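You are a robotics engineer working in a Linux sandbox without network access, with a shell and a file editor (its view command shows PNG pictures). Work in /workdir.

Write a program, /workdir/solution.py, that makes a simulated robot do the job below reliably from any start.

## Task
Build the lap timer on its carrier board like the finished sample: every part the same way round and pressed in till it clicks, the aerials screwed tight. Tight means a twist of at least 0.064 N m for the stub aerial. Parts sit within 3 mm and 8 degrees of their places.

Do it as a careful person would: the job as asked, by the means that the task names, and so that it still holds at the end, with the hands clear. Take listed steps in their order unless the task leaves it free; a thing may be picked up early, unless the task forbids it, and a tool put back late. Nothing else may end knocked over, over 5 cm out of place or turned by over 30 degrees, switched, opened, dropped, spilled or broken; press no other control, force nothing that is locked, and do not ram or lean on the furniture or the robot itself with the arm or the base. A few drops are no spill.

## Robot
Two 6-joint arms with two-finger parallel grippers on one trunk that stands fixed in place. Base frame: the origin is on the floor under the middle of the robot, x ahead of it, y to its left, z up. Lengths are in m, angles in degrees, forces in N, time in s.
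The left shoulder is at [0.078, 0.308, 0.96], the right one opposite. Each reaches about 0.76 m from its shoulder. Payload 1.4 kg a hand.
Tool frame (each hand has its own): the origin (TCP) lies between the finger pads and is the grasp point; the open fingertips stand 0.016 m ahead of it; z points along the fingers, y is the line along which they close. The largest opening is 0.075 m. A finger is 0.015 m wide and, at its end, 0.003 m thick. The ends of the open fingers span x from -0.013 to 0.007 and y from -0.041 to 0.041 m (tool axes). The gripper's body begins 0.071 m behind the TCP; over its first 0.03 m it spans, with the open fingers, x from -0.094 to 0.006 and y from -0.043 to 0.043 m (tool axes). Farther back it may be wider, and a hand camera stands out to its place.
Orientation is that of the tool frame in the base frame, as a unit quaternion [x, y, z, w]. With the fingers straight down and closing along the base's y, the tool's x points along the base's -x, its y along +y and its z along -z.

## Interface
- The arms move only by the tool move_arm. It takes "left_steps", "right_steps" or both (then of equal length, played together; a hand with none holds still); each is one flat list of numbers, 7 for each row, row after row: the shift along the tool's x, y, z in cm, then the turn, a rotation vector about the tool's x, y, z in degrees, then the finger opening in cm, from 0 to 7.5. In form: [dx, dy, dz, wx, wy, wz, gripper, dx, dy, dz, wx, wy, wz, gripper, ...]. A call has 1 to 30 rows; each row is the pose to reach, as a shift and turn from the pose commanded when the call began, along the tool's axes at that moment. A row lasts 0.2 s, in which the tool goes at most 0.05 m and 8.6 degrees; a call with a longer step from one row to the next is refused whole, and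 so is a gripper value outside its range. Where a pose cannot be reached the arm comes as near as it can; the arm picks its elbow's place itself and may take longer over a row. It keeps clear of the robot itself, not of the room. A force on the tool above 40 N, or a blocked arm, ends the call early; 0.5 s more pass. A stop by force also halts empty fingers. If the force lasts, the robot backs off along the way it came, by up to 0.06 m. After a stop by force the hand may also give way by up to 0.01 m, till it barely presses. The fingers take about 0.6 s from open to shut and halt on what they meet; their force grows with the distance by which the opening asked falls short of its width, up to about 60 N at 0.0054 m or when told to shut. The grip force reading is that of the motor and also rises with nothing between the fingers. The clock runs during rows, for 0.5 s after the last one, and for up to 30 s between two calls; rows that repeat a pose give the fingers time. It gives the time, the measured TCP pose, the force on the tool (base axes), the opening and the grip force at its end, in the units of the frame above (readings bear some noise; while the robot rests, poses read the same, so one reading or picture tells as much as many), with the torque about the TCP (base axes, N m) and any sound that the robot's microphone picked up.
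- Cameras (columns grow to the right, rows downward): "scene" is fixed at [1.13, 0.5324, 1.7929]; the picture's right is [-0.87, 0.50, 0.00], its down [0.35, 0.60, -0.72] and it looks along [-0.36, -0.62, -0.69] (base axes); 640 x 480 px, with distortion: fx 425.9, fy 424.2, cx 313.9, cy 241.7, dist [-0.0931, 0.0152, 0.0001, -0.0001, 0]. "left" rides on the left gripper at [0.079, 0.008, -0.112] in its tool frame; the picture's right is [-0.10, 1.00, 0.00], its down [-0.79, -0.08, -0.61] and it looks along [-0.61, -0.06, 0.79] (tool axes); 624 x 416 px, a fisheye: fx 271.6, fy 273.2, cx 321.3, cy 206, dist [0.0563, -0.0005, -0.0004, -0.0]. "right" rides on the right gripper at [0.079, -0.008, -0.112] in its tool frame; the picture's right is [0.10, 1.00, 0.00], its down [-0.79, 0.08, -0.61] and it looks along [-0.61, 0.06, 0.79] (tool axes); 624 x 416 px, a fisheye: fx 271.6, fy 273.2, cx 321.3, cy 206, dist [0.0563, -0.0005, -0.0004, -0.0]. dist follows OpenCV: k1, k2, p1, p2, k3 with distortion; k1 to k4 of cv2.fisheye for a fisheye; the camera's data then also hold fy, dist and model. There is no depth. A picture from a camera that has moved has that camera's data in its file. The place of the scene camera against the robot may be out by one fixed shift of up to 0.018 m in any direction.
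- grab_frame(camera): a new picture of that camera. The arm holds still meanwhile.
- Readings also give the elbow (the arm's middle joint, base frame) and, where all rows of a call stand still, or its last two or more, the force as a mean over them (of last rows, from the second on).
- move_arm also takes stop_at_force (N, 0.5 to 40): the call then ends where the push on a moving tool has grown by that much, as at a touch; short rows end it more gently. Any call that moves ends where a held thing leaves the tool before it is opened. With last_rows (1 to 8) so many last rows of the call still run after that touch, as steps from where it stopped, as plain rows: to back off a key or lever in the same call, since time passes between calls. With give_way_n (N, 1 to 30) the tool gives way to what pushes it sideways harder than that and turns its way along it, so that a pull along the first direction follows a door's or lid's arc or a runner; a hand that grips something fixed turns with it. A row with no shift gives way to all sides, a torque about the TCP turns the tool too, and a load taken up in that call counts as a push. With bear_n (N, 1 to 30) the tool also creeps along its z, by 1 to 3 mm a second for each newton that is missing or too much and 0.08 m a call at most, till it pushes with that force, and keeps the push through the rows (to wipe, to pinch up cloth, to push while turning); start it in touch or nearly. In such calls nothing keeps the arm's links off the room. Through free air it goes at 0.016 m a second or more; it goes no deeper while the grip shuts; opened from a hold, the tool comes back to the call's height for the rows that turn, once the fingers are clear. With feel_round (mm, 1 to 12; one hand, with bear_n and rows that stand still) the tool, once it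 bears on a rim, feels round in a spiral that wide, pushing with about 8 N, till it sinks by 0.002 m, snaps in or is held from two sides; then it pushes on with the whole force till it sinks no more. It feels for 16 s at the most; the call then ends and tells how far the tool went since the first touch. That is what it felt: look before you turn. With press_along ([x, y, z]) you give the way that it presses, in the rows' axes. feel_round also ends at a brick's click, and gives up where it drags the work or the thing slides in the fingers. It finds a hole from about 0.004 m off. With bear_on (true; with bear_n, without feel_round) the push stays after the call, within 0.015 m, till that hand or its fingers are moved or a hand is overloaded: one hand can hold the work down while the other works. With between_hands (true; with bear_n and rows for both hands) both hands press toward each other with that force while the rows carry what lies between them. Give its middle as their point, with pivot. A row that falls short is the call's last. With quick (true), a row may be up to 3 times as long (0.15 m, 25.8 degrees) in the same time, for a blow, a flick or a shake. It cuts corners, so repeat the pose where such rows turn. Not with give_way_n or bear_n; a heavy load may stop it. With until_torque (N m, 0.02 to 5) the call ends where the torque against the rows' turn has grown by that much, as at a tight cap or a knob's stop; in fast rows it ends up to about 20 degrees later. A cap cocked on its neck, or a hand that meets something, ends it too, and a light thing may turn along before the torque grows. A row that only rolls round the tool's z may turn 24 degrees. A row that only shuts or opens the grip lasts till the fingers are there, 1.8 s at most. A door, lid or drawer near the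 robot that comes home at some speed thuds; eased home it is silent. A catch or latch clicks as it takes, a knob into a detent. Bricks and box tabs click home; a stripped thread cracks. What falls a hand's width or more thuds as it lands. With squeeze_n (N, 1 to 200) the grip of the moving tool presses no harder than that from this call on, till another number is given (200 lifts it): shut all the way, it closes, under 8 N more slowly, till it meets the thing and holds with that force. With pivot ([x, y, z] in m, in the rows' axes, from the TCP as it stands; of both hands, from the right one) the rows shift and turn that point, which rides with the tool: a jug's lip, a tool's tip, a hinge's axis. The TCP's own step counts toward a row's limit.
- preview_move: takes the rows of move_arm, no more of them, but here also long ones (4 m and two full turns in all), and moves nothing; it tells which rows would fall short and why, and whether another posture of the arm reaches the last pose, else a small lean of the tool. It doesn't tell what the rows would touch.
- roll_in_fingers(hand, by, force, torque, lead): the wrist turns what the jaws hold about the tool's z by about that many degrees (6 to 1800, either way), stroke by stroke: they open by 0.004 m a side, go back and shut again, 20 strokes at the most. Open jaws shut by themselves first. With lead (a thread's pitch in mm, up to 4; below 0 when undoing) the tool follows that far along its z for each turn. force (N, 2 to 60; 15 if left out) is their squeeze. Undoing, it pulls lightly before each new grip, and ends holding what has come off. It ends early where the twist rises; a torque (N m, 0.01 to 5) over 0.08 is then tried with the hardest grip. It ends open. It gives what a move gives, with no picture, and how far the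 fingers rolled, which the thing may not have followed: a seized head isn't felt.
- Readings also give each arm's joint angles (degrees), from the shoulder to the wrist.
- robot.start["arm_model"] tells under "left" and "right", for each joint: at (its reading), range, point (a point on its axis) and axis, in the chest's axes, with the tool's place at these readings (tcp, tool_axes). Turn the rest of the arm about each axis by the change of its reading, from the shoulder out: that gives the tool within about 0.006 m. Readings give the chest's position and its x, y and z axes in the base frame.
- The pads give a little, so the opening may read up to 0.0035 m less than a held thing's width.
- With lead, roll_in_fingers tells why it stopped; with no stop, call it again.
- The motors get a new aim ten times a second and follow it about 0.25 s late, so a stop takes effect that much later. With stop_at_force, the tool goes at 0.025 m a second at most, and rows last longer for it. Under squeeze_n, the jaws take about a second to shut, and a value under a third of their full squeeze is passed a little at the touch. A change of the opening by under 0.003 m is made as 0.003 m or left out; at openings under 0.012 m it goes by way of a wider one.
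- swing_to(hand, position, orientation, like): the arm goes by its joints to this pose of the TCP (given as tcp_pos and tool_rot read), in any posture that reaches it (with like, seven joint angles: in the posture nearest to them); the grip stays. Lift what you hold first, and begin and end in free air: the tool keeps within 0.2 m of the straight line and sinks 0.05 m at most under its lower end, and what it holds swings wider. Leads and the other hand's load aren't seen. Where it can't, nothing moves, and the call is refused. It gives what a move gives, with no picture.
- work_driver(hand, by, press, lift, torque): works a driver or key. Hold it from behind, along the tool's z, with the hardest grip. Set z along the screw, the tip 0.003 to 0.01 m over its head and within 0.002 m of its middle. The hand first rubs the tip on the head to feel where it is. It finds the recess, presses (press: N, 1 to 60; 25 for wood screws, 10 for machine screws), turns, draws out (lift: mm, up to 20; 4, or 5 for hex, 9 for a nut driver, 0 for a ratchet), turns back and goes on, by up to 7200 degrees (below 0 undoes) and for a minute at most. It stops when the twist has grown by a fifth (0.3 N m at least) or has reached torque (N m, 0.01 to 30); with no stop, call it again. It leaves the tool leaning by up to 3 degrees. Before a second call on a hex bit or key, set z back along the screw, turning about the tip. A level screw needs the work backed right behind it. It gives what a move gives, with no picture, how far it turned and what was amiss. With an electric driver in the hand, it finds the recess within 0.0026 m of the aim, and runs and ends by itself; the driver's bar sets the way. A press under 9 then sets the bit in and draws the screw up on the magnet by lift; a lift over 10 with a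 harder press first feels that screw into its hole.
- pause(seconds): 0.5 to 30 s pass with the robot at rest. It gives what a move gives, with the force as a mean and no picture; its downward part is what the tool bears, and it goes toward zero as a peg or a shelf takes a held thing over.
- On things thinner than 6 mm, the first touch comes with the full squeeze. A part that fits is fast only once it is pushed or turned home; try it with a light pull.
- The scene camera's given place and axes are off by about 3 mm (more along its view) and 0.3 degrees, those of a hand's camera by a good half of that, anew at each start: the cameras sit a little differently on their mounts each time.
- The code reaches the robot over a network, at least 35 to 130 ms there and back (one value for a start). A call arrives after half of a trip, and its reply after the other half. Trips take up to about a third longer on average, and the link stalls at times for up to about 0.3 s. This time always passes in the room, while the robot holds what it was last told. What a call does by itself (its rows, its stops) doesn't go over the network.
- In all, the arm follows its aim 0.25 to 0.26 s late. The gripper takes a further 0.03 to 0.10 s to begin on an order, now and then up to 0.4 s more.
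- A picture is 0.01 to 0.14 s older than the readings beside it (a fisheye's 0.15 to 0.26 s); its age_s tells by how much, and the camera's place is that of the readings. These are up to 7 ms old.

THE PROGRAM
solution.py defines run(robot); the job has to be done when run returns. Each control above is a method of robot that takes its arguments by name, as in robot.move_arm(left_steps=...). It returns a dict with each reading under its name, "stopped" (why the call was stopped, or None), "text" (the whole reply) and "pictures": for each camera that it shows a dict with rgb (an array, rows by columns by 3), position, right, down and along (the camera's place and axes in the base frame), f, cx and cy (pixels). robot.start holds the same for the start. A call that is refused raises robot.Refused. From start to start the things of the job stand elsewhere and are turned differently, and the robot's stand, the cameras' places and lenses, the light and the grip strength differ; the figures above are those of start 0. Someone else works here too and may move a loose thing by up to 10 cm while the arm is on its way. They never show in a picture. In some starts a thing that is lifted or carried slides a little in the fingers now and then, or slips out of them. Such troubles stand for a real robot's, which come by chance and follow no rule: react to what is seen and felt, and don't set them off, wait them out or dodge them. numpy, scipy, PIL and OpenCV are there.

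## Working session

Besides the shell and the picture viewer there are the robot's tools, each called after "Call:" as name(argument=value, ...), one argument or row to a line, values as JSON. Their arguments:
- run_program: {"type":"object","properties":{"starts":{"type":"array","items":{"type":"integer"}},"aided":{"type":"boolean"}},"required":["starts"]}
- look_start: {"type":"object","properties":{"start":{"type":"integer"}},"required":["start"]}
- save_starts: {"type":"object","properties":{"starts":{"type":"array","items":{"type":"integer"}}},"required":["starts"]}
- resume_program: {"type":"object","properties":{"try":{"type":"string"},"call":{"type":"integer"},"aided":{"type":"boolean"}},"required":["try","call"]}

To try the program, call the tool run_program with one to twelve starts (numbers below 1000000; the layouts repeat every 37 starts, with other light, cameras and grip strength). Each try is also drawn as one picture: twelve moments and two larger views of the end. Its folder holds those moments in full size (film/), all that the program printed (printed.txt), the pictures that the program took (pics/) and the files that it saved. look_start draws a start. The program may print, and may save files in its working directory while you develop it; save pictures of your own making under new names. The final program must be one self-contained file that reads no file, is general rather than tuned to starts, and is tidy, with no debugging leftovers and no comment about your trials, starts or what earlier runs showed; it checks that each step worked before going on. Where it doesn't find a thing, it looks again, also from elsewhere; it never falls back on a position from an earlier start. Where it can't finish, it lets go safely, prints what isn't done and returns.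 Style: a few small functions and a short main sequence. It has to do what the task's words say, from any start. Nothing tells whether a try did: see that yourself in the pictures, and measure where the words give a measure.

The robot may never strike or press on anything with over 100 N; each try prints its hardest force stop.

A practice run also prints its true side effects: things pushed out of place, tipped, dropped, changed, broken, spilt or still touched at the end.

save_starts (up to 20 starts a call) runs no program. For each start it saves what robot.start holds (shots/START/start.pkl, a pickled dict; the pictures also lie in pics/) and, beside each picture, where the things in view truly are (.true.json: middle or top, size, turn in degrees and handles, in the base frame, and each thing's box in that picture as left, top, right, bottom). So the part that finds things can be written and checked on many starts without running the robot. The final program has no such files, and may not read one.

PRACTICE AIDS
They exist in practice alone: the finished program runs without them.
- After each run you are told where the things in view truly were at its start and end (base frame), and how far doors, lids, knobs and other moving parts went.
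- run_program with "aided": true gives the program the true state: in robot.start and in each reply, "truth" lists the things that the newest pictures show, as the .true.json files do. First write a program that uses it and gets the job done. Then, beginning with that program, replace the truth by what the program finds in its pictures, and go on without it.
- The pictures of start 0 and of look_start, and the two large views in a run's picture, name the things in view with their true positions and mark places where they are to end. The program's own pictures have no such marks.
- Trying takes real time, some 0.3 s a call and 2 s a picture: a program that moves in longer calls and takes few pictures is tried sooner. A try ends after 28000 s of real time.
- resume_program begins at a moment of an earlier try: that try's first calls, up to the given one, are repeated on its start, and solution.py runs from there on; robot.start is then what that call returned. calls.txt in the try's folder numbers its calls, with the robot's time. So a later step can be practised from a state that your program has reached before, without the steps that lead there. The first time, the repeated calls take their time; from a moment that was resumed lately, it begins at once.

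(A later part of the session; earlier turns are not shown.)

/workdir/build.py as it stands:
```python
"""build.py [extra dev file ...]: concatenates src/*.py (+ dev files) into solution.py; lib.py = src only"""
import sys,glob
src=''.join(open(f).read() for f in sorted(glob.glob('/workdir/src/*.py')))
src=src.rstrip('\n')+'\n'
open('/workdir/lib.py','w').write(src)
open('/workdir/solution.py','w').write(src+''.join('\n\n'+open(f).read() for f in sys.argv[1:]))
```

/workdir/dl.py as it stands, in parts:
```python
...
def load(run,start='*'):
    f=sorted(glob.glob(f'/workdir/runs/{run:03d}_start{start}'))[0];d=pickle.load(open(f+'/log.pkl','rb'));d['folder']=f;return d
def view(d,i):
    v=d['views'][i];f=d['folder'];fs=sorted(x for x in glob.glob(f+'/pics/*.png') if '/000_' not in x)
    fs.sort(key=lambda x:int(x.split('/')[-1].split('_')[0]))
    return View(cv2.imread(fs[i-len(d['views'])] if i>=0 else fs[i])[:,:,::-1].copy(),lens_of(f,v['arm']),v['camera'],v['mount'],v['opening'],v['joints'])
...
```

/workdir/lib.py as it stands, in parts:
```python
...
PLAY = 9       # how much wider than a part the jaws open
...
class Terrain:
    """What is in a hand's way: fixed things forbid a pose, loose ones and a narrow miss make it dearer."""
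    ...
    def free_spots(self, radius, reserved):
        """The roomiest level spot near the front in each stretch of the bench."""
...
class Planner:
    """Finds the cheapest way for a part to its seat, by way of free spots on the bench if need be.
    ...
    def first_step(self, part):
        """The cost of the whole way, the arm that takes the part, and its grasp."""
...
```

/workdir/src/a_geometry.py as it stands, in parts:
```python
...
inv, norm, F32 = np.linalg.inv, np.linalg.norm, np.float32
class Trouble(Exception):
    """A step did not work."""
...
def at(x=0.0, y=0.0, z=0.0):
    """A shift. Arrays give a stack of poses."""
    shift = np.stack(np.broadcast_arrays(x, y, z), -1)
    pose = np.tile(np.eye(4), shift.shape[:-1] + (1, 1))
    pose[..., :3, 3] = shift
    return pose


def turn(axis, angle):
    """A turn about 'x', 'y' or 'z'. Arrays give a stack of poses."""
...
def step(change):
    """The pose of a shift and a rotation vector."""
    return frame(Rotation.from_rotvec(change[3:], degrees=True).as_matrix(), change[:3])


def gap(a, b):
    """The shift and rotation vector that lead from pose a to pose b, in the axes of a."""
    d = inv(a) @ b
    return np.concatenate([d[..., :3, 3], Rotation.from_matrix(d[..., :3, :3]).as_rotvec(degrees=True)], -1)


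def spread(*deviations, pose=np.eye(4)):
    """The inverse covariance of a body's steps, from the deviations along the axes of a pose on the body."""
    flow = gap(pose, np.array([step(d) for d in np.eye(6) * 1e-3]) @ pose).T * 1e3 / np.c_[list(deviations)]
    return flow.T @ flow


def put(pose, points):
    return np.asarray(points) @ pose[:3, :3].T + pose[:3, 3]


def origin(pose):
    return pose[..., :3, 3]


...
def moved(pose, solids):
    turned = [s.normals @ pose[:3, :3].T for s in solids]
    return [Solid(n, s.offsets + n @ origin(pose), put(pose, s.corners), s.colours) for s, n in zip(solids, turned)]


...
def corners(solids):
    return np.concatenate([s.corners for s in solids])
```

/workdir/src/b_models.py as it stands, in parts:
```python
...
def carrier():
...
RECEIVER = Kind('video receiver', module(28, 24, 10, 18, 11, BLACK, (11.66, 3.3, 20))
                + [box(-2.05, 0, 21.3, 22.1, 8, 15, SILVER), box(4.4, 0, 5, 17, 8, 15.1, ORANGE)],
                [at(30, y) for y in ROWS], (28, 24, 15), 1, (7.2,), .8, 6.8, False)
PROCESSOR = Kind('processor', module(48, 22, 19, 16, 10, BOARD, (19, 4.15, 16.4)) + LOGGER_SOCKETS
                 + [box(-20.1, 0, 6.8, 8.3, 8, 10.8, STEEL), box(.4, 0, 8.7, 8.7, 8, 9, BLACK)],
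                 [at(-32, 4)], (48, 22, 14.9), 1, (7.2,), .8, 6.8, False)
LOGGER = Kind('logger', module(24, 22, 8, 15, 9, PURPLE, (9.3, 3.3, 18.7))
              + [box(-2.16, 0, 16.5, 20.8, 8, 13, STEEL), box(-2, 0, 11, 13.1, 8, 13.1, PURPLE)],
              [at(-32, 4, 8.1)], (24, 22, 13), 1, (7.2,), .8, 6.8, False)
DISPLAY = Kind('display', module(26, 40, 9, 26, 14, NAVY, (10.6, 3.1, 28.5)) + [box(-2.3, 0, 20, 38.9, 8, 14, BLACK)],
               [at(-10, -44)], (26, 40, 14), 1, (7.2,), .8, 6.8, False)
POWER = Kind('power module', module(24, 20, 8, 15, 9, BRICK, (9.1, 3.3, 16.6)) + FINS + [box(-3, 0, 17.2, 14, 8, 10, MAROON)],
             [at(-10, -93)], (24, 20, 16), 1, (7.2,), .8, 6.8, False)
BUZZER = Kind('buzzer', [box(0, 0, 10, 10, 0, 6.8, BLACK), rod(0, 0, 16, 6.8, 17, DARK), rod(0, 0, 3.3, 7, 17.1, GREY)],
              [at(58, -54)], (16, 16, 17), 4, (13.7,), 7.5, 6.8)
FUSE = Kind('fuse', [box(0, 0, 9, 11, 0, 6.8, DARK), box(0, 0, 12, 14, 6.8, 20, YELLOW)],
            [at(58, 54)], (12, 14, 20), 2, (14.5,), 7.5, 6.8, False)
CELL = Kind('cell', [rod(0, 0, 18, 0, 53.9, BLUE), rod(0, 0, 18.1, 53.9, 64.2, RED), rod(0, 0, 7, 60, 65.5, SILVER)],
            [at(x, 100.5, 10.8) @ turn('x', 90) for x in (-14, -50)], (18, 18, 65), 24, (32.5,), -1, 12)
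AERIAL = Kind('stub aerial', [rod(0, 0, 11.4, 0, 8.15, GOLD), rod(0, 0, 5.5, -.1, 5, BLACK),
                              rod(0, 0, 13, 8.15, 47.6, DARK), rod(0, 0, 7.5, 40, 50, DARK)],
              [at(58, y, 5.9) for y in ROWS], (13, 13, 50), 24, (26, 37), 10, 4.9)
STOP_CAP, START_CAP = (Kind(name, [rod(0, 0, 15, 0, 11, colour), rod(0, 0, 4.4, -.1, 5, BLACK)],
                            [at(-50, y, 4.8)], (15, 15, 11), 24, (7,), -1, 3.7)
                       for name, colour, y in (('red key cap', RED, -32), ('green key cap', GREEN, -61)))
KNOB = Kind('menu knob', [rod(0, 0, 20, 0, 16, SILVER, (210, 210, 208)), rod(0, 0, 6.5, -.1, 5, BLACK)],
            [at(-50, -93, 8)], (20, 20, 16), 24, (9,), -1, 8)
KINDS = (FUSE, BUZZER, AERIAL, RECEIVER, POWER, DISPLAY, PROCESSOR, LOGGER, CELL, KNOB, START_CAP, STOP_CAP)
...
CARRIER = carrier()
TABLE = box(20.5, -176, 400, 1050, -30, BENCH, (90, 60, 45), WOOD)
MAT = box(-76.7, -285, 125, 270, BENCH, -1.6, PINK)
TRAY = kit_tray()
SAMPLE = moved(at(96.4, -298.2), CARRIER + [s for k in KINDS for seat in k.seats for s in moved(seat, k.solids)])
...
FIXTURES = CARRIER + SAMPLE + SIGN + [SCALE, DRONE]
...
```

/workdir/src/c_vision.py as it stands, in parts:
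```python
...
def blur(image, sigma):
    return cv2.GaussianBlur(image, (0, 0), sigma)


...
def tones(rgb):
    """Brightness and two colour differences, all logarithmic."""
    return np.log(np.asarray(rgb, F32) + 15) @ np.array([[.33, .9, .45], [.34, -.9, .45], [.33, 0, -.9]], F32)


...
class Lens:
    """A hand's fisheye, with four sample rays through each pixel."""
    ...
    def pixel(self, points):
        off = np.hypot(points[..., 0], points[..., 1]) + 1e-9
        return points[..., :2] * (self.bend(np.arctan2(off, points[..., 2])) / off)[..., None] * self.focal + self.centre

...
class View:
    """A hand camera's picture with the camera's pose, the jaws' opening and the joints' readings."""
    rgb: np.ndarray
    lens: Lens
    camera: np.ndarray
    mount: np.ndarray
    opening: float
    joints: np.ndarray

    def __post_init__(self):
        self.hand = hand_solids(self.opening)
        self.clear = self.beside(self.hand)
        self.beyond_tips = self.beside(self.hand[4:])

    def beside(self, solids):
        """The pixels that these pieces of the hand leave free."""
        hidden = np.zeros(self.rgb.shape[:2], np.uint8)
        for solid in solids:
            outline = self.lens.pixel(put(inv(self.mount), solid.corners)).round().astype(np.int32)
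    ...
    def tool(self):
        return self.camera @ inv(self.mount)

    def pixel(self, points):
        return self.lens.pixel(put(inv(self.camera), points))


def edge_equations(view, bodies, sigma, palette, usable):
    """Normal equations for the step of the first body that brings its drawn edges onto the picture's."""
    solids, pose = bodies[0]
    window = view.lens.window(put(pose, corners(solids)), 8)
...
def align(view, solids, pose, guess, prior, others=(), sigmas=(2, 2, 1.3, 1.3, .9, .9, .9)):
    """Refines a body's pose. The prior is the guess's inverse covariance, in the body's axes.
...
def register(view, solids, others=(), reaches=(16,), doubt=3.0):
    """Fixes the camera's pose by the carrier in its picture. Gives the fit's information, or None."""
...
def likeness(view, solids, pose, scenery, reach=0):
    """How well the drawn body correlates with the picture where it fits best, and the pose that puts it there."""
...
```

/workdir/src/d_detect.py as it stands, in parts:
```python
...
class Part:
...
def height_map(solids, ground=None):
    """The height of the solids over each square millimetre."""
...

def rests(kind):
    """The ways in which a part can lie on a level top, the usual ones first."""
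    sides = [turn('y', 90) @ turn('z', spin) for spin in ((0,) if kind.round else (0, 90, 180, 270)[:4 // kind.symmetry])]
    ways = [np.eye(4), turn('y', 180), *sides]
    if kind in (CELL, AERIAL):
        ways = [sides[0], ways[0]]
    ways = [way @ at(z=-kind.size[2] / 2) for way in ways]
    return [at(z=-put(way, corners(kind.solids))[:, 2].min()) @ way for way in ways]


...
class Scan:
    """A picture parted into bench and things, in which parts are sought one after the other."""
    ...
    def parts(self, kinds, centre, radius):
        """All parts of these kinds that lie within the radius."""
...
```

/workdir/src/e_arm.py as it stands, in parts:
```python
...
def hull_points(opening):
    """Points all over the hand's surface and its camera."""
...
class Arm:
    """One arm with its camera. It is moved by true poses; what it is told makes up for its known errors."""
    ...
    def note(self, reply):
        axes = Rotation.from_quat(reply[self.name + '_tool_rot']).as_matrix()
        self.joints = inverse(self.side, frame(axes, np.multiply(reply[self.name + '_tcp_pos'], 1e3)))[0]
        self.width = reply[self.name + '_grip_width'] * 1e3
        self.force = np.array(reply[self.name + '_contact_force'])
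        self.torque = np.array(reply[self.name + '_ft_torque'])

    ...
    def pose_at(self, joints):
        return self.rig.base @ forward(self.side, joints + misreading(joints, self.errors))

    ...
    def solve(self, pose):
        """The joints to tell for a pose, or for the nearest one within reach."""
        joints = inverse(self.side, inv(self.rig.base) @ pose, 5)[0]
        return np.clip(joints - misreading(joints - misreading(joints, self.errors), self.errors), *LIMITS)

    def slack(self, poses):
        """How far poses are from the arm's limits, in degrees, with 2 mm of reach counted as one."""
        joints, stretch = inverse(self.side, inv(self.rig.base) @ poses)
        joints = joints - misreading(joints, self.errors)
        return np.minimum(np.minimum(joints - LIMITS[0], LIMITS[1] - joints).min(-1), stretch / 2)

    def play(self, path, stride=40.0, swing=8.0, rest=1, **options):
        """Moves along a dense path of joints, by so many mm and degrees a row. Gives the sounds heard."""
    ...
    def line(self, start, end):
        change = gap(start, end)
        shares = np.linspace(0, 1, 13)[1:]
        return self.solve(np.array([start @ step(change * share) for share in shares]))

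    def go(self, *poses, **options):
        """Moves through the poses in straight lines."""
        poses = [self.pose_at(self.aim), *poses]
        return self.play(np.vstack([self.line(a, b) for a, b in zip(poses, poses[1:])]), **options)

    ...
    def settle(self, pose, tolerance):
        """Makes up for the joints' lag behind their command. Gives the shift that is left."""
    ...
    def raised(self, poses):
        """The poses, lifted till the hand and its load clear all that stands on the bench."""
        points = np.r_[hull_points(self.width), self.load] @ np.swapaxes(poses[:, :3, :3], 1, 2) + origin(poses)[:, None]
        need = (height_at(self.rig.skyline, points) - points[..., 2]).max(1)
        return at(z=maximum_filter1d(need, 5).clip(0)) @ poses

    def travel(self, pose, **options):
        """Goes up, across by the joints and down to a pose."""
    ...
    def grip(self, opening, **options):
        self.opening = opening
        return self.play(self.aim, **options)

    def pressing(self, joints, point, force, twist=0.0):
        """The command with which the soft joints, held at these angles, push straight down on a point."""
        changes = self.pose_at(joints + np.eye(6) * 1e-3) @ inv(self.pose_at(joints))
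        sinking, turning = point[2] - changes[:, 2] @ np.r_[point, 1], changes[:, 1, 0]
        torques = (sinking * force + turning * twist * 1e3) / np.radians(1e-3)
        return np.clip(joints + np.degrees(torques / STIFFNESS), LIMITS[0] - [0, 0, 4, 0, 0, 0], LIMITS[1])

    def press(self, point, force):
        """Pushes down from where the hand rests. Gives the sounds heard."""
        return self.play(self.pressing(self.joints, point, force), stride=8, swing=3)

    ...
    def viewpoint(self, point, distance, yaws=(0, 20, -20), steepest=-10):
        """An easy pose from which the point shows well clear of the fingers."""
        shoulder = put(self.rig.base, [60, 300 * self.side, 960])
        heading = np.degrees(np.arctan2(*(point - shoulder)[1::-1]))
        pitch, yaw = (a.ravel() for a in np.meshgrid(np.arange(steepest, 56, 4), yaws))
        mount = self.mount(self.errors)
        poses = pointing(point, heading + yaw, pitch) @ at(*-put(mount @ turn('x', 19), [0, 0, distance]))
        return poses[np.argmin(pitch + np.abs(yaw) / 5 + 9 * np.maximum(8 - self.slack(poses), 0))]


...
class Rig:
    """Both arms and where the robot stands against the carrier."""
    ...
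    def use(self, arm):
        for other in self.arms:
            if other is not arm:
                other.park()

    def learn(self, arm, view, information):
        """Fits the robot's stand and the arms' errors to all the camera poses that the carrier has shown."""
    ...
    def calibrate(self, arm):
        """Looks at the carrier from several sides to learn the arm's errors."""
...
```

```bash
cd /workdir && export OMP_NUM_THREADS=1 OPENBLAS_NUM_THREADS=1 && python - <<'E'
p='src/d_detect.py';s=open(p).read()
s=s.replace('''def rests(kind):''','''def tray_shift(view):
    """How far the kit tray stands from its drawn place. Its top is less yellow than the bench."""
    low, high = TRAY[0].corners.min(0), TRAY[0].corners.max(0)
    x, y = (np.arange(low[i] - 22, high[i] + 23) for i in (0, 1))
    pixels = view.pixel(np.stack(np.broadcast_arrays(x[:, None], y, high[2]), -1)).astype(F32)
    yellow, clear = (cv2.remap(image.astype(F32), pixels, None, cv2.INTER_LINEAR)
                     for image in (tones(blur(view.rgb.astype(F32), 1))[..., 2], view.clear))
    shift = []
    for image, usable in ((yellow, clear), (yellow.T, clear.T)):
        rise = ((image[4:] - image[:-4]).clip(-.08, .08) * usable[4:] * usable[:-4])[:, 35:-35].sum(1)
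        shift.append(np.convolve(rise[-41:] - rise[:41], [1, 2, 1], 'same').argmax() - 20)
    return at(*shift)


def rests(kind):''')
open(p,'w').write(s)
p='src/c_vision.py';s=open(p).read()
s=s.replace('''        return self.lens.pixel(put(inv(self.camera), points))
''','''        return self.lens.pixel(put(inv(self.camera), points))

    def shows(self, solids):
        columns, rows = self.pixel(corners(solids)).T
        return map_coordinates(self.clear, [rows, columns], order=0).mean() > .85
''')
open(p,'w').write(s)
p='src/e_arm.py';s=open(p).read()
s=s.replace("        return poses[np.argmin(pitch + np.abs(yaw) / 5 + 9 * np.maximum(8 - self.slack(poses), 0))]",
"        return self.raised(poses[[np.argmin(pitch + np.abs(yaw) / 5 + 9 * np.maximum(8 - self.slack(poses), 0))]])[0]")
open(p,'w').write(s)
E
python build.py; python - <<'E'
from dl import *
for st in (1,2,5,14,21,34):
    d=load(21,st);o=[]
    for i in range(12,23):
        v=view(d,i);r=register(v,CARRIER)
        if i>=18 or i==16:o.append((i,r is not None,*origin(tray_shift(v))[:2].astype(int)))
    print(st,o,[np.multiply(t['centre'],1e3)+origin(d['base'])-[-38,234,0] for x in d['views'] for t in x['truth'] if t['name']=='cell holder'][:1])
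E
```

```text
1 [(16, True, 9, 9), (18, True, 10, 7), (19, True, 10, 9), (20, True, 8, 10), (21, False, 8, 9), (22, True, 7, 10)] [array([6.97, 7.25, 3.4 ])]
2 [(16, True, 2, -1), (18, True, 1, -2), (19, True, 3, 1), (20, True, 0, 0), (21, True, 1, 0), (22, True, 2, 1)] []
5 [(16, True, 0, -3), (18, True, 2, -2), (19, True, 2, 0), (20, True, 0, -1), (21, True, 1, 10), (22, True, 1, 1)] []
14 [(16, True, -3, -19), (18, True, -1, -2), (19, True, -1, 1), (20, True, -2, 0), (21, False, -1, 1), (22, True, -3, 1)] []
21 [(16, True, -5, 5), (18, True, -3, 7), (19, True, -1, 9), (20, True, 0, 7), (21, True, 0, -2), (22, True, 0, 6)] []
34 [(16, True, 13, 14), (18, True, -1, -2), (19, True, 1, 1), (20, True, 1, 1), (21, True, 0, 0), (22, True, -1, 1)] [array([-5.24,  1.61,  3.4 ])]
```

```bash
cd /workdir && export OMP_NUM_THREADS=1 OPENBLAS_NUM_THREADS=1 && sed -i 's/    return at(\*shift)/    return shift/' src/d_detect.py && cat > src/g_bench.py <<'E'
# ---------------------------------------------------------------- keeping track of the bench

RIGHT_STATIONS = ((-10, -170), (-90, -90), (-90, -230), (-90, -370), (-70, -510))
LEFT_STATIONS = ((-110, 30), (-90, 160), (-80, 280), (10, 230))
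ANGLES = (((0, 20, -20), -10), ((40, 25), 10), ((-40, -25), 10), ((0, 20, -20), 22))


class Bench:
    """What the robot knows of the loose parts, the fitted ones and all that stands about."""

    def __init__(self, rig):
        self.rig, self.loose, self.fitted = rig, [], []
        self.tray = TRAY
        self.failures = []  # hand poses with which a step went wrong
        self.furniture = height_map([TABLE, MAT, *FIXTURES])

    def fixed_heights(self):
        return height_map(self.tray + [solid for part in self.fitted for solid in part.solids], self.furniture)

    def update_skyline(self):
        heights = height_map([solid for part in self.loose for solid in part.solids], self.fixed_heights())
        self.rig.skyline = cv2.dilate(heights.clip(22), np.ones((51, 51))) + 20

    def board(self):
        return CARRIER + [solid for part in self.fitted for solid in part.solids]

    def look(self, arm, held=()):
        """A picture, placed by the carrier or the sample where one of them shows."""
        view = arm.look()
        target = SAMPLE if view.tool[1, 3] < -170 else self.board()
        view.information = register(view, target, [(part.kind.solids, part.pose) for part in held])
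        return view

    def look_at(self, arm, point, distance, angle=0):
        self.rig.use(arm)
        arm.opening = 75
        arm.travel(arm.viewpoint(point, distance, *ANGLES[angle % len(ANGLES)]))
        view = self.look(arm)
        if view.information is not None:
            self.rig.learn(arm, view, view.information)
        return view

    def scan(self, view, centre, radius):
        """Renews the loose parts round a point from a picture."""
        kinds = [kind for kind in KINDS if sum(part.kind is kind for part in self.fitted) < len(kind.seats)]
        ground = height_map([TABLE, MAT, self.tray[0]])
        found = Scan(view, self.tray, ground, self.fitted).parts(kinds, centre, radius)
        found = [part for part in found if view.shows(part.solids)]
        self.loose = found + [old for old in self.loose if all(norm(old.middle - new.middle) > 13 for new in found)
                              and not (norm((old.middle - centre)[:2]) < radius - 12 and view.shows(old.solids))]
        self.update_skyline()

    def survey(self, arm, angle=0):
        """Looks over the arm's half of the bench."""
        points = [np.array([x, y, 0.]) for x, y in (LEFT_STATIONS if arm.side > 0 else RIGHT_STATIONS)]
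        views = [self.look_at(arm, point, 250, angle) for point in points]
        if arm.side > 0:
            self.tray = moved(at(*np.median([tray_shift(view) for view in views[1:]], 0)), TRAY)
        for view, point in zip(views, points):
            self.scan(view, point, 125)

    def locate(self, view, part, guess, prior, reach=10):
        """Fits a part to a picture near its last pose. Gives how well it matches, and the pose."""
        near = [(other.kind.solids, other.pose) for other in self.loose
                if other is not part and norm(other.middle - part.middle) < 70]
        things = [(self.board(), np.eye(4)), *near]
        scenery = things + [([TABLE, MAT, *self.tray], np.eye(4))]
        start = likeness(view, part.kind.solids, part.pose, scenery, reach)[1]
        pose = align(view, part.kind.solids, start, guess, prior, things)[0]
        return likeness(view, part.kind.solids, pose, scenery)[0], pose


E
cat > src/h_job.py <<'E'
# ---------------------------------------------------------------- taking parts and fitting them

SQUEEZE = 60
PUSH = 26
# Offsets for one try after the other: along the camera's line of sight, which it judges least well, and across.
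DITHER = ((0, 0), (0, 0), (1, 0), (-1, 0), (0, .7), (0, -.7), (2, 0), (-2, 0), (1, -.7), (-1, .7))


class Hold:
    """A part on its way in a hand."""

    def __init__(self, bench, arm, part, grasp):
        self.bench, self.arm, self.part, self.grasp = bench, arm, part, grasp
        self.kind, self.intended = part.kind, grasp.pose
        self.drift = np.eye(4)  # from the pictures' frame to that of the arm's readings
        self.lag = np.zeros(3)  # how far the last landing fell short of its command

    def take(self):
        arm, part, grasp = self.arm, self.part, self.grasp
        self.bench.rig.use(arm)
        arm.opening = grasp.width + PLAY
        arm.travel(at(z=26) @ part.pose @ grasp.pose)
        view = self.bench.look(arm)
        tilt = .7 if abs(part.pose[2, :3]).max() > .998 else 5
        prior = spread(3, 3, 1.2 if view.information is not None else 2.5, tilt, tilt, 6, pose=inv(part.pose) @ at(*part.middle))
        match, part.pose = self.bench.locate(view, part, part.pose, prior)
        if match < .3:
            raise Trouble('the %s is not where it was' % self.kind.name)
        hand = arm.pose @ inv(view.tool) @ part.pose @ grasp.pose
        arm.go(at(z=12) @ hand, hand, stride=10)
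        miss = arm.settle(hand, (1.2, 1.2, 1.2))
        grasp.pose = self.intended = grasp.pose @ at(*-(miss @ hand[:3, :3]) * [1, 0, 1])
        arm.grip(0, squeeze_n=SQUEEZE)
        arm.load = put(inv(grasp.pose), corners(self.kind.solids))
        self.bench.loose.remove(part)
        self.check_grip()
        arm.go(at(z=30) @ arm.pose, stride=15)
        self.sight()

    def check_grip(self):
        if not -3.6 < self.arm.width - self.grasp.width < 1.5:
            raise Trouble('the hand does not hold the %s squarely' % self.kind.name)

    def sight(self):
        """Measures the part in the fingers, and the hand against the carrier."""
        arm, part = self.arm, self.part
        self.check_grip()
        part.pose = arm.pose @ inv(self.grasp.pose)
        view = self.bench.look(arm, [part])
        self.drift = arm.pose @ inv(view.tool)
        part.pose = view.tool @ inv(self.grasp.pose)
        prior = spread(2, .7, 2, 1.5, 3, 1.5, pose=self.intended @ at(z=12))
        match, part.pose = self.bench.locate(view, part, view.tool @ inv(self.intended), prior, 6)
        self.grasp.pose = inv(part.pose) @ view.tool
        return match

    def hand(self, pose):
        return self.drift @ pose @ self.grasp.pose

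    def land(self, pose):
        """Lowers the part from just above till it rests lightly in this pose."""
        arm, hand = self.arm, self.hand(pose)
        aim = at(*self.lag) @ hand
        arm.go(at(z=11) @ aim, rest=0)
        low = arm.line(at(z=11) @ aim, at(z=-3.5) @ aim)
        arm.play(np.vstack([low, arm.pressing(low[-1], origin(self.drift @ pose), 1.5)]), stride=4, rest=0)
        self.lag += .5 * (origin(hand) - origin(arm.pose)) * [1, 1, 0]

    def let_go(self):
        self.arm.grip(self.arm.width + PLAY)
        self.arm.load = np.zeros((0, 3))
        self.arm.go(at(z=26) @ self.arm.pose, stride=12)

    def set_down(self, pose):
        self.drift = np.eye(4)
        self.arm.travel(at(z=11) @ self.hand(pose))
        self.check_grip()
        self.land(pose)
        self.let_go()
        self.part.pose = pose
        self.bench.loose.append(self.part)

    def plug(self, seat):
        """Feels for the socket from picture to picture and pushes till the part clicks in."""
        arm, mouth = self.arm, at(z=self.kind.rim) @ seat
        self.drift = np.eye(4)
        arm.travel(at(z=11) @ self.hand(mouth))
        self.sight()
        sight = origin(mouth @ self.grasp.pose @ at(79, 0, -112)) - origin(mouth)
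        heading = turn('z', np.degrees(np.arctan2(-sight[1], -sight[0])))
        for offset in DITHER:
            aim = at(*put(heading, [*offset, 0])) @ mouth
            self.land(aim)
            self.sight()
            resting = arm.joints
            heard = arm.press(origin(self.drift @ self.part.pose), PUSH)
            if 'snap' in heard or 'click' in heard:
                arm.play(arm.solve(at(z=-self.kind.rim) @ arm.pose_at(resting)), stride=15, swing=5, rest=0)
                self.part.pose = seat
                return
            arm.play(resting, stride=15, swing=5, rest=0)
        raise Trouble('the %s did not click in' % self.kind.name)


def choose(bench, kind, seat):
    """The loose part of this kind that is easiest to bring to the seat, the arm for it and the grasp."""
    planner = Planner(bench, kind, seat)
    steps = [(part, *Planner(bench, kind, seat, part).first_step(part)) for part in bench.loose if part.kind is kind]
    return min(steps, key=lambda step: step[2].cost, default=None)


def install(bench, kind, seat):
    for attempt in range(6):
        part, arm, grasp = choose(bench, kind, seat)
        centre = part.middle
        bench.scan(bench.look_at(arm, centre, 170), centre, 60)
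        part = min((p for p in bench.loose if p.kind is kind), key=lambda p: norm(p.middle - centre))
        planner = Planner(bench, kind, seat, part)
        arm, grasp = planner.first_step(part)
        hold = Hold(bench, arm, part, grasp)
        hold.take()
        goal, seated = planner.goal(arm, grasp)
        if not seated:
            hold.set_down(goal)
            continue
        hold.screw(goal) if kind is AERIAL else hold.plug(goal)
        hold.sight()
        hold.let_go()
        part.pose = goal
        bench.fitted.append(part)
        bench.update_skyline()
        return


ORDER = [(FUSE, 0), (BUZZER, 0), *[(kind, row) for kind in (AERIAL, RECEIVER) for row in (1, 2, 0, 3)],
         *[(kind, 0) for kind in (POWER, DISPLAY, PROCESSOR, LOGGER, CELL)], (CELL, 1), (KNOB, 0), (START_CAP, 0), (STOP_CAP, 0)]


def run(robot):
    bench = Bench(Rig(robot))
    for arm in bench.rig.arms:
        bench.rig.calibrate(arm)
        bench.survey(arm)
    for kind, index in ORDER:
        install(bench, kind, kind.seats[index])
E
python - <<'E'
p='src/c_vision.py';s=open(p).read()
s=s.replace("    joints: np.ndarray\n\n    def __post","    joints: np.ndarray\n    information: np.ndarray = None  # what the carrier tells of the camera's pose, where it shows\n\n    def __post")
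s=s.replace("map_coordinates(self.clear,","map_coordinates(np.uint8(self.clear),")
open(p,'w').write(s)
E
cat > dev/hooks.py <<'E'
import pickle,time,sys,traceback,copy
np.set_printoptions(precision=1,suppress=True,linewidth=200,legacy='1.25')
LOG=dict(views=[],states={},fits=[]);T0=time.time()
class Proxy:
    def __init__(s,r): s.r=r;s.start=r.start;s.Refused=r.Refused;s.n=0;s.last=r.start;s.truth=None
    def __getattr__(s,k):
        f=getattr(s.r,k)
        def g(**kw):
            s.n+=1
            try: r=f(**kw)
            except s.Refused as e: say('   REFUSED',k,str(e)[:200]);raise
            if 'time' in r: s.last=r
            if r.get('truth'): s.truth=r['truth']
            ex={a:b for a,b in r.items() if ('out of reach' in a or a in('stopped','heard')) and b}
            if ex: say('   <%s>'%k,str(ex)[:260])
            return r
        return g
PX=[None];BENCHES=[None]
TR=open('trace.txt','w')
def say(*a): print('[%d %.0f %.0f/%.0f]'%(PX[0].n,PX[0].last['time'],time.time()-T0,time.process_time()),*a,flush=True,file=TR)
def wrap(cls,name,after=None,before=None):
    f=getattr(cls,name) if cls else globals()[name]
    def g(*a,**k):
        c=before(*a,**k) if before else None
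        r=f(*a,**k)
        if after: after(r,c,*a,**k)
        return r
    setattr(cls,name,g) if cls else globals().__setitem__(name,g)
def hd(h): return 'p%.0f y%.0f l%.0f'%(np.degrees(np.arcsin(-h[2,0])),np.degrees(np.arctan2(-h[0,1],h[1,1])),np.degrees(np.arcsin(h[2,1])))
def pd(p): return '%s %s yaw %.0f tilt %.0f q%.2f'%(p.kind.name,p.middle,np.degrees(np.arctan2(*(p.pose[1::-1,0] if abs(p.pose[2,2])>.7 else p.pose[1::-1,2]))),np.degrees(np.arccos(np.clip(p.pose[2,2],-1,1))),p.quality)
def wgap(a,b): return np.r_[origin(b)-origin(a),Rotation.from_matrix(b[:3,:3]@a[:3,:3].T).as_rotvec(degrees=True)]
def snap_parts(P): return [(KINDS.index(p.kind),p.pose,p.quality) for p in P]
def _look(v,c,s):
    b=BENCHES[0];LOG['views'].append(dict(n=PX[0].n,arm=s.name,view=v,cam0=v.camera,truth=PX[0].truth,base=s.rig.base,tag=sys._getframe(3).f_code.co_name,loose=snap_parts(b.loose),fitted=snap_parts(b.fitted),tray=b.tray[0].corners[0]-TRAY[0].corners[0]))
wrap(Arm,'look',_look)
def _locate(r,c,s,view,part,guess,prior,*a,**k):
    LOG['fits'].append(dict(view=len(LOG['views'])-1,kind=KINDS.index(part.kind),start=c,guess=guess,prior=prior,pose=r[1],match=r[0]))
    say('   locate v%d m%.2f'%(len(LOG['views'])-1,r[0]),'moved',wgap(c,r[1]),'reg',None if view.information is None else wgap(LOG['views'][-1]['cam0']@inv(view.mount),view.tool))
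wrap(Bench,'locate',_locate,lambda s,view,part,*a,**k:part.pose)
wrap(Bench,'scan',lambda r,c,s,v,centre,radius:say(' scan v%d'%(len(LOG['views'])-1),centre,[pd(p) for p in s.loose if p not in c] if radius<100 else [p.kind.name[:9] for p in s.loose if p not in c]),lambda s,*a:list(s.loose))
wrap(Hold,'take',lambda r,c,s:say('  taken w%.1f'%s.arm.width,'slip',gap(s.intended,s.grasp.pose)),lambda s:say(' take',pd(s.part),s.arm.name,hd(s.part.pose@s.grasp.pose),'cost %.1f'%s.grasp.cost))
wrap(Planner,'goal',lambda r,c,s,arm,g,*a,**k:say('  goal','SEAT' if r[1] else 'stage',origin(r[0]),hd(r[0]@g.pose),'slack %.0f'%arm.slack(r[0]@g.pose)))
def _sight(r,c,s,*a,**k):
    seat=min(s.kind.seats,key=lambda t:norm(origin(t)-origin(s.part.pose)))
    if norm(origin(seat)-origin(s.part.pose))<35: say('   AT',min((wgap(seat@turn('z',a*360/s.kind.symmetry),s.part.pose) for a in range(s.kind.symmetry)),key=lambda g:norm(g[3:])),'F',s.arm.force,'slip',gap(s.intended,s.grasp.pose))
wrap(Hold,'sight',_sight)
wrap(Arm,'press',lambda r,c,s,*a:say('   press',repr(r),wgap(c,s.pose),'F',s.force),lambda s,*a:s.pose)
wrap(Arm,'settle',lambda r,c,s,*a:say('   settle',c,'->',r,'F',s.force),lambda s,p,t:origin(p)-origin(s.pose))
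ARMKEYS=('errors','tcp_sightings','opening','load','aim','lens')
def save_state(b):
    LOG['states'][PX[0].n]=copy.deepcopy(dict(base=b.rig.base,arms=[{k:(vars(a)[k] if k!='lens' else dict(f=a.lens.focal[0],fy=a.lens.focal[1],cx=a.lens.centre[0],cy=a.lens.centre[1],dist=a.lens.dist)) for k in ARMKEYS} for a in b.rig.arms],sightings=[b.rig.sightings[a] for a in b.rig.arms],loose=snap_parts(b.loose),fitted=snap_parts(b.fitted),tray=b.tray[0].corners[0]-TRAY[0].corners[0]))
def restore(robot,folder,n):
    d=pickle.load(open(f'/workdir/runs/{folder}/log.pkl','rb'))['states'][n]
    rig=Rig.__new__(Rig);rig.robot=robot;rig.base=d['base'];arms=[]
    for (name,side),x in zip((('right',-1),('left',1)),d['arms']):
        a=Arm.__new__(Arm);vars(a).update(x,rig=rig,name=name,side=side);a.lens=Lens(dict(x['lens'],rgb=np.zeros((416,624,3))));a.joints=a.aim;a.width=a.opening;a.force=a.torque=np.zeros(3);arms.append(a)
        if name+'_tcp_pos' in robot.start: a.note(robot.start)
    rig.arms=tuple(arms);rig.sightings=dict(zip(arms,d['sightings']));b=BENCHES[0]=Bench(rig)
    b.loose,b.fitted=([Part(KINDS[k],p,q) for k,p,q in d[w]] for w in('loose','fitted'));b.tray=moved(at(*d['tray']),TRAY);b.update_skyline();robot.n=n
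    return b
def dump(b):
    V=[dict({k:x for k,x in d.items() if k!='view'},camera=d['view'].camera,mount=d['view'].mount,opening=d['view'].opening,joints=d['view'].joints,information=d['view'].information) for d in LOG['views']]
    save_state(b);rig=b.rig
    pickle.dump(dict(LOG,views=V,base=rig.base,lens={a.name:dict(f=a.lens.focal[0],fy=a.lens.focal[1],cx=a.lens.centre[0],cy=a.lens.centre[1],dist=a.lens.dist) for a in rig.arms},errors={a.name:a.errors for a in rig.arms},tcp={a.name:a.tcp_sightings for a in rig.arms},sightings={a.name:rig.sightings[a] for a in rig.arms}),open('log.pkl','wb'))
wrap(None,'install',None,lambda b,k,seat:(save_state(b),say('INSTALL',k.name,origin(seat))))
wrap(Bench,'__init__',lambda r,c,s,rig:BENCHES.__setitem__(0,s))
def begin(robot):
    b=Bench(Rig(robot))
    for arm in b.rig.arms: b.rig.calibrate(arm);b.survey(arm)
    for p in b.loose: say('   ',pd(p))
    return b
_run=run
def run(robot):
    robot=PX[0]=Proxy(robot)
    try: globals().get('main',_run)(robot)
    except Exception: say(traceback.format_exc());print(traceback.format_exc()[-400:])
    finally: say('END');dump(BENCHES[0])
E
cat > dev/x1.py <<'E'
def main(robot):
    b=begin(robot)
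    for kind,i in ORDER:
        if kind is AERIAL or i in(1,2) and kind is RECEIVER: continue
        try: install(b,kind,kind.seats[i])
        except Exception as e:
            say(traceback.format_exc()[-300:] if not isinstance(e,Trouble) else 'TROUBLE %s'%e)
            for arm in b.rig.arms:
                if arm.opening==0:
                    arm.go(at(z=30)@arm.pose)
                    x,y,z=min(Terrain(b.fixed_heights(),b.loose).free_spots(25,False),key=lambda s:abs(s[1]-arm.pose[1,3]))
                    h=arm.pose.copy();h[:3,3]=0;h=at(x,y,z+1-min(put(h,np.r_[arm.load,hull_points(20)])[:,2]))@h;arm.travel(h);arm.grip(70);arm.load=np.zeros((0,3));arm.go(at(z=30)@h)
E
python build.py dev/hooks.py dev/x1.py && python -c "import solution"
```

```text
(no output)
```

Call:
run_program(
  starts=[1,2,21,34],
  aided=true,
)

```text
start 1: the program ran to its end; ended at 944 s after 511 calls; force stops 0; side effects: none; picture: runs/022_start1/film.png
truly, at the start (base frame, m): video receiver module middle [0.341, -0.212, 0.768], turned 67.0 degrees; video receiver module middle [0.335, -0.372, 0.768], turned 178.0 degrees; video receiver module middle [0.397, -0.014, 0.768], turned -16.0 degrees; video receiver module middle [0.339, -0.061, 0.768], turned -163.0 degrees; green processor module middle [0.569, -0.153, 0.768], turned -119.0 degrees; purple logger module middle [0.372, -0.115, 0.767], turned 3.0 degrees; blue display module middle [0.347, -0.318, 0.769], turned -20.0 degrees; red power module middle [0.403, -0.52, 0.768], turned -88.0 degrees; round buzzer middle [0.424, -0.473, 0.769], turned 167.0 degrees; yellow fuse middle [0.516, -0.161, 0.766], turned 84.0 degrees; round cell middle [0.45, 0.236, 0.781], turned -17.0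 degrees; round cell middle [0.37, 0.106, 0.769], turned 55.0 degrees; stub aerial middle [0.455, 0.307, 0.776], turned -117.0 degrees; stub aerial middle [0.336, 0.254, 0.766], turned -58.0 degrees; stub aerial middle [0.382, 0.038, 0.766], turned 104.0 degrees; stub aerial middle [0.382, -0.068, 0.766], turned -38.0 degrees
truly, at the end (base frame, m): video receiver module middle [0.341, -0.212, 0.768], turned 67.0 degrees; video receiver module middle [0.529, 0.082, 0.779], turned -88.0 degrees; video receiver module middle [0.394, -0.031, 0.768], turned -15.0 degrees; video receiver module middle [0.339, -0.061, 0.768], turned -163.0 degrees; green processor module middle [0.468, 0.004, 0.779], turned -89.0 degrees; purple logger module middle [0.362, -0.125, 0.767], turned -91.0 degrees; blue display module middle [0.347, -0.317, 0.769], turned -18.0 degrees; red power module middle [0.326, -0.441, 0.768], turned 81.0 degrees; round buzzer middle [0.407, -0.265, 0.775], turned 159.0 degrees; yellow fuse middle [0.558, 0.055, 0.781], turned 93.0 degrees; round cell middle [0.45, 0.236, 0.781], turned -17.0 degrees; round cell middle [0.362, 0.106, 0.769], turned -90.0 degrees; stub aerial middle [0.453, 0.308, 0.776], turned 151.0 degrees; stub aerial middle [0.336, 0.254, 0.766], turned -58.0 degrees; stub aerial middle [0.382, 0.038, 0.766], turned 104.0 degrees; stub aerial middle [0.382, -0.068, 0.766], turned -38.0 degrees
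truly, parts that move: third motor turns from 0 (shut) to 360 (open) degrees: 0 at the start, 0 to 0 on the way, 0 at the end; bench scale tare button slides from 0 (shut) to 2 (open) mm: -0 at the start, -0 to -0 on the way, -0 at the end

start 2: the program ran to its end; ended at 259 s after 149 calls; force stops 0; side effects: lt buzzer is still touched; picture: runs/022_start2/film.png
truly, at the start (base frame, m): video receiver module middle [0.507, -0.205, 0.768], turned 145.0 degrees; video receiver module middle [0.288, -0.39, 0.768], turned -102.0 degrees; video receiver module middle [0.292, -0.294, 0.768], turned 169.0 degrees; video receiver module middle [0.341, -0.064, 0.768], turned 101.0 degrees; green processor module middle [0.367, -0.479, 0.774], turned -89.0 degrees; purple logger module middle [0.376, -0.332, 0.773], turned -115.0 degrees; blue display module middle [0.352, -0.256, 0.773], turned 35.0 degrees; red power module middle [0.293, -0.466, 0.768], turned 99.0 degrees; round buzzer middle [0.311, -0.537, 0.769], turned -158.0 degrees; yellow fuse middle [0.351, -0.523, 0.766], turned -32.0 degrees; round cell middle [0.435, 0.185, 0.781], turned -90.0 degrees; round cell middle [0.399, 0.264, 0.779], turned 168.0 degrees; stub aerial middle [0.326, 0.087, 0.772], turned -166.0 degrees; stub aerial middle [0.432, 0.124, 0.776], turned -140.0 degrees; stub aerial middle [0.297, 0.153, 0.766], turned 91.0 degrees; stub aerial middle [0.468, 0.229, 0.776], turned -109.0 degrees
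truly, at the end (base frame, m): video receiver module middle [0.507, -0.205, 0.768], turned 145.0 degrees; video receiver module middle [0.288, -0.39, 0.768], turned -102.0 degrees; video receiver module middle [0.292, -0.294, 0.768], turned 169.0 degrees; video receiver module middle [0.341, -0.064, 0.768], turned 101.0 degrees; green processor module middle [0.367, -0.479, 0.774], turned -89.0 degrees; purple logger module middle [0.376, -0.332, 0.773], turned -115.0 degrees; blue display module middle [0.352, -0.256, 0.773], turned 35.0 degrees; round buzzer middle [0.526, -0.088, 0.808], turned 32.0 degrees; yellow fuse middle [0.509, 0.004, 0.781], turned 91.0 degrees; round cell middle [0.435, 0.185, 0.781], turned -90.0 degrees; round cell middle [0.399, 0.264, 0.779], turned 168.0 degrees; stub aerial middle [0.326, 0.087, 0.772], turned -166.0 degrees; stub aerial middle [0.432, 0.124, 0.776], turned -140.0 degrees; stub aerial middle [0.297, 0.153, 0.766], turned 91.0 degrees; stub aerial middle [0.468, 0.229, 0.776], turned -109.0 degrees; red key cap middle [0.301, 0.044, 0.765], turned -168.0 degrees
min(put(h,np.r_[arm.load,hull_points(20)])[:,2]))@h;arm.travel(h);arm.grip(70);arm.load=np.zeros((0,3));arm.go(at(z=30)@h)
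                                                                                                 ~~~~~~~~~~^^^
  File "solution.py", line 952, in travel
    raise Trouble('the %s arm was stopped on its way' % self.name)
<run_path>.Trouble: the right arm was stopped on its way

start 21: the program ran to its end; ended at 602 s after 314 calls; force stops 1, the hardest at 40 N; side effects: none; picture: runs/022_start21/film.png
truly, at the start (base frame, m): video receiver module middle [0.58, -0.154, 0.768], turned -146.0 degrees; video receiver module middle [0.388, -0.325, 0.768], turned -173.0 degrees; video receiver module middle [0.439, -0.105, 0.768], turned 49.0 degrees; video receiver module middle [0.421, -0.036, 0.768], turned 48.0 degrees; green processor module middle [0.425, -0.217, 0.774], turned -112.0 degrees; purple logger module middle [0.42, -0.411, 0.773], turned -48.0 degrees; blue display module middle [0.513, -0.347, 0.773], turned -91.0 degrees; red power module middle [0.473, -0.4, 0.774], turned -86.0 degrees; round buzzer middle [0.491, -0.231, 0.775], turned -61.0 degrees; yellow fuse middle [0.429, -0.485, 0.766], turned 84.0 degrees; round cell middle [0.545, 0.303, 0.78], turned 77.0 degrees; round cell middle [0.409, 0.056, 0.769], turned -57.0 degrees; stub aerial middle [0.468, 0.176, 0.776], turned -89.0 degrees; stub aerial middle [0.505, 0.267, 0.777], turned -144.0 degrees; stub aerial middle [0.44, 0.189, 0.776], turned -67.0 degrees; stub aerial middle [0.418, 0.247, 0.776], turned -51.0 degrees
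truly, at the end (base frame, m): video receiver module middle [0.598, -0.072, 0.779], turned -88.0 degrees; video receiver module middle [0.593, 0.089, 0.779], turned -88.0 degrees; video receiver module middle [0.439, -0.105, 0.768], turned 49.0 degrees; video receiver module middle [0.421, -0.036, 0.768], turned 48.0 degrees; green processor module middle [0.425, -0.217, 0.774], turned -112.0 degrees; purple logger module middle [0.457, 0.005, 0.767], turned -87.0 degrees; blue display module middle [0.513, -0.347, 0.773], turned -91.0 degrees; red power module middle [0.473, -0.4, 0.774], turned -86.0 degrees; round buzzer middle [0.503, -0.225, 0.774], turned -68.0 degrees; round cell middle [0.549, 0.075, 0.783], turned -88.0 degrees; round cell middle [0.513, 0.074, 0.782], turned -87.0 degrees; stub aerial middle [0.467, 0.182, 0.777], turned 101.0 degrees; stub aerial middle [0.505, 0.267, 0.776], turned -144.0 degrees; stub aerial middle [0.439, 0.192, 0.777], turned 113.0 degrees; stub aerial middle [0.418, 0.247, 0.776], turned -51.0 degrees; red key cap middle [0.41, 0.038, 0.765], turned -129.0 degrees

start 34: the program ran to its end; ended at 537 s after 263 calls; force stops 1, the hardest at 40 N; side effects: lt display is still touched; picture: runs/022_start34/film.png
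truly, at the start (base frame, m): video receiver module middle [0.505, -0.231, 0.774], turned -45.0 degrees; video receiver module middle [0.46, -0.157, 0.768], turned -153.0 degrees; video receiver module middle [0.459, -0.502, 0.768], turned -59.0 degrees; video receiver module middle [0.494, -0.329, 0.774], turned -93.0 degrees; green processor module middle [0.585, -0.222, 0.774], turned 161.0 degrees; purple logger module middle [0.466, -0.108, 0.767], turned -74.0 degrees; blue display module middle [0.563, -0.397, 0.773], turned -91.0 degrees; red power module middle [0.515, -0.512, 0.768], turned 104.0 degrees; round buzzer middle [0.497, -0.287, 0.775], turned -146.0 degrees; yellow fuse middle [0.456, -0.347, 0.771], turned -140.0 degrees; round cell middle [0.585, 0.185, 0.781], turned -90.0 degrees; round cell middle [0.517, 0.237, 0.78], turned -52.0 degrees; stub aerial middle [0.584, 0.241, 0.776], turned -56.0 degrees; stub aerial middle [0.663, 0.163, 0.776], turned -34.0 degrees; stub aerial middle [0.574, 0.119, 0.776], turned -81.0 degrees; stub aerial middle [0.477, -0.049, 0.766], turned 75.0 degrees
truly, at the end (base frame, m): video receiver module middle [0.574, -0.209, 0.774], turned -75.0 degrees; video receiver module middle [0.46, -0.157, 0.768], turned -153.0 degrees; video receiver module middle [0.459, -0.502, 0.768], turned -59.0 degrees; video receiver module middle [0.493, -0.33, 0.774], turned -94.0 degrees; green processor module middle [0.612, -0.294, 0.77], turned 160.0 degrees; purple logger module middle [0.466, -0.108, 0.767], turned -74.0 degrees; blue display module middle [0.611, -0.199, 0.826], turned -78.0 degrees; red power module middle [0.571, -0.154, 0.779], turned -88.0 degrees; round buzzer middle [0.557, -0.264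, 0.774], turned -147.0 degrees; round cell middle [0.585, 0.185, 0.781], turned -90.0 degrees; round cell middle [0.517, 0.237, 0.78], turned -52.0 degrees; stub aerial middle [0.584, 0.241, 0.776], turned -56.0 degrees; stub aerial middle [0.663, 0.163, 0.776], turned -34.0 degrees; stub aerial middle [0.574, 0.119, 0.776], turned -81.0 degrees; stub aerial middle [0.477, -0.049, 0.766], turned 75.0 degrees; red key cap middle [0.458, 0.012, 0.765], turned 95.0 degrees
min(put(h,np.r_[arm.load,hull_points(20)])[:,2]))@h;arm.travel(h);arm.grip(70);arm.load=np.zeros((0,3));arm.go(at(z=30)@h)
                                                                                                 ~~~~~~~~~~^^^
  File "solution.py", line 952, in travel
    raise Trouble('the %s arm was stopped on its way' % self.name)
<run_path>.Trouble: the right arm was stopped on its way
```

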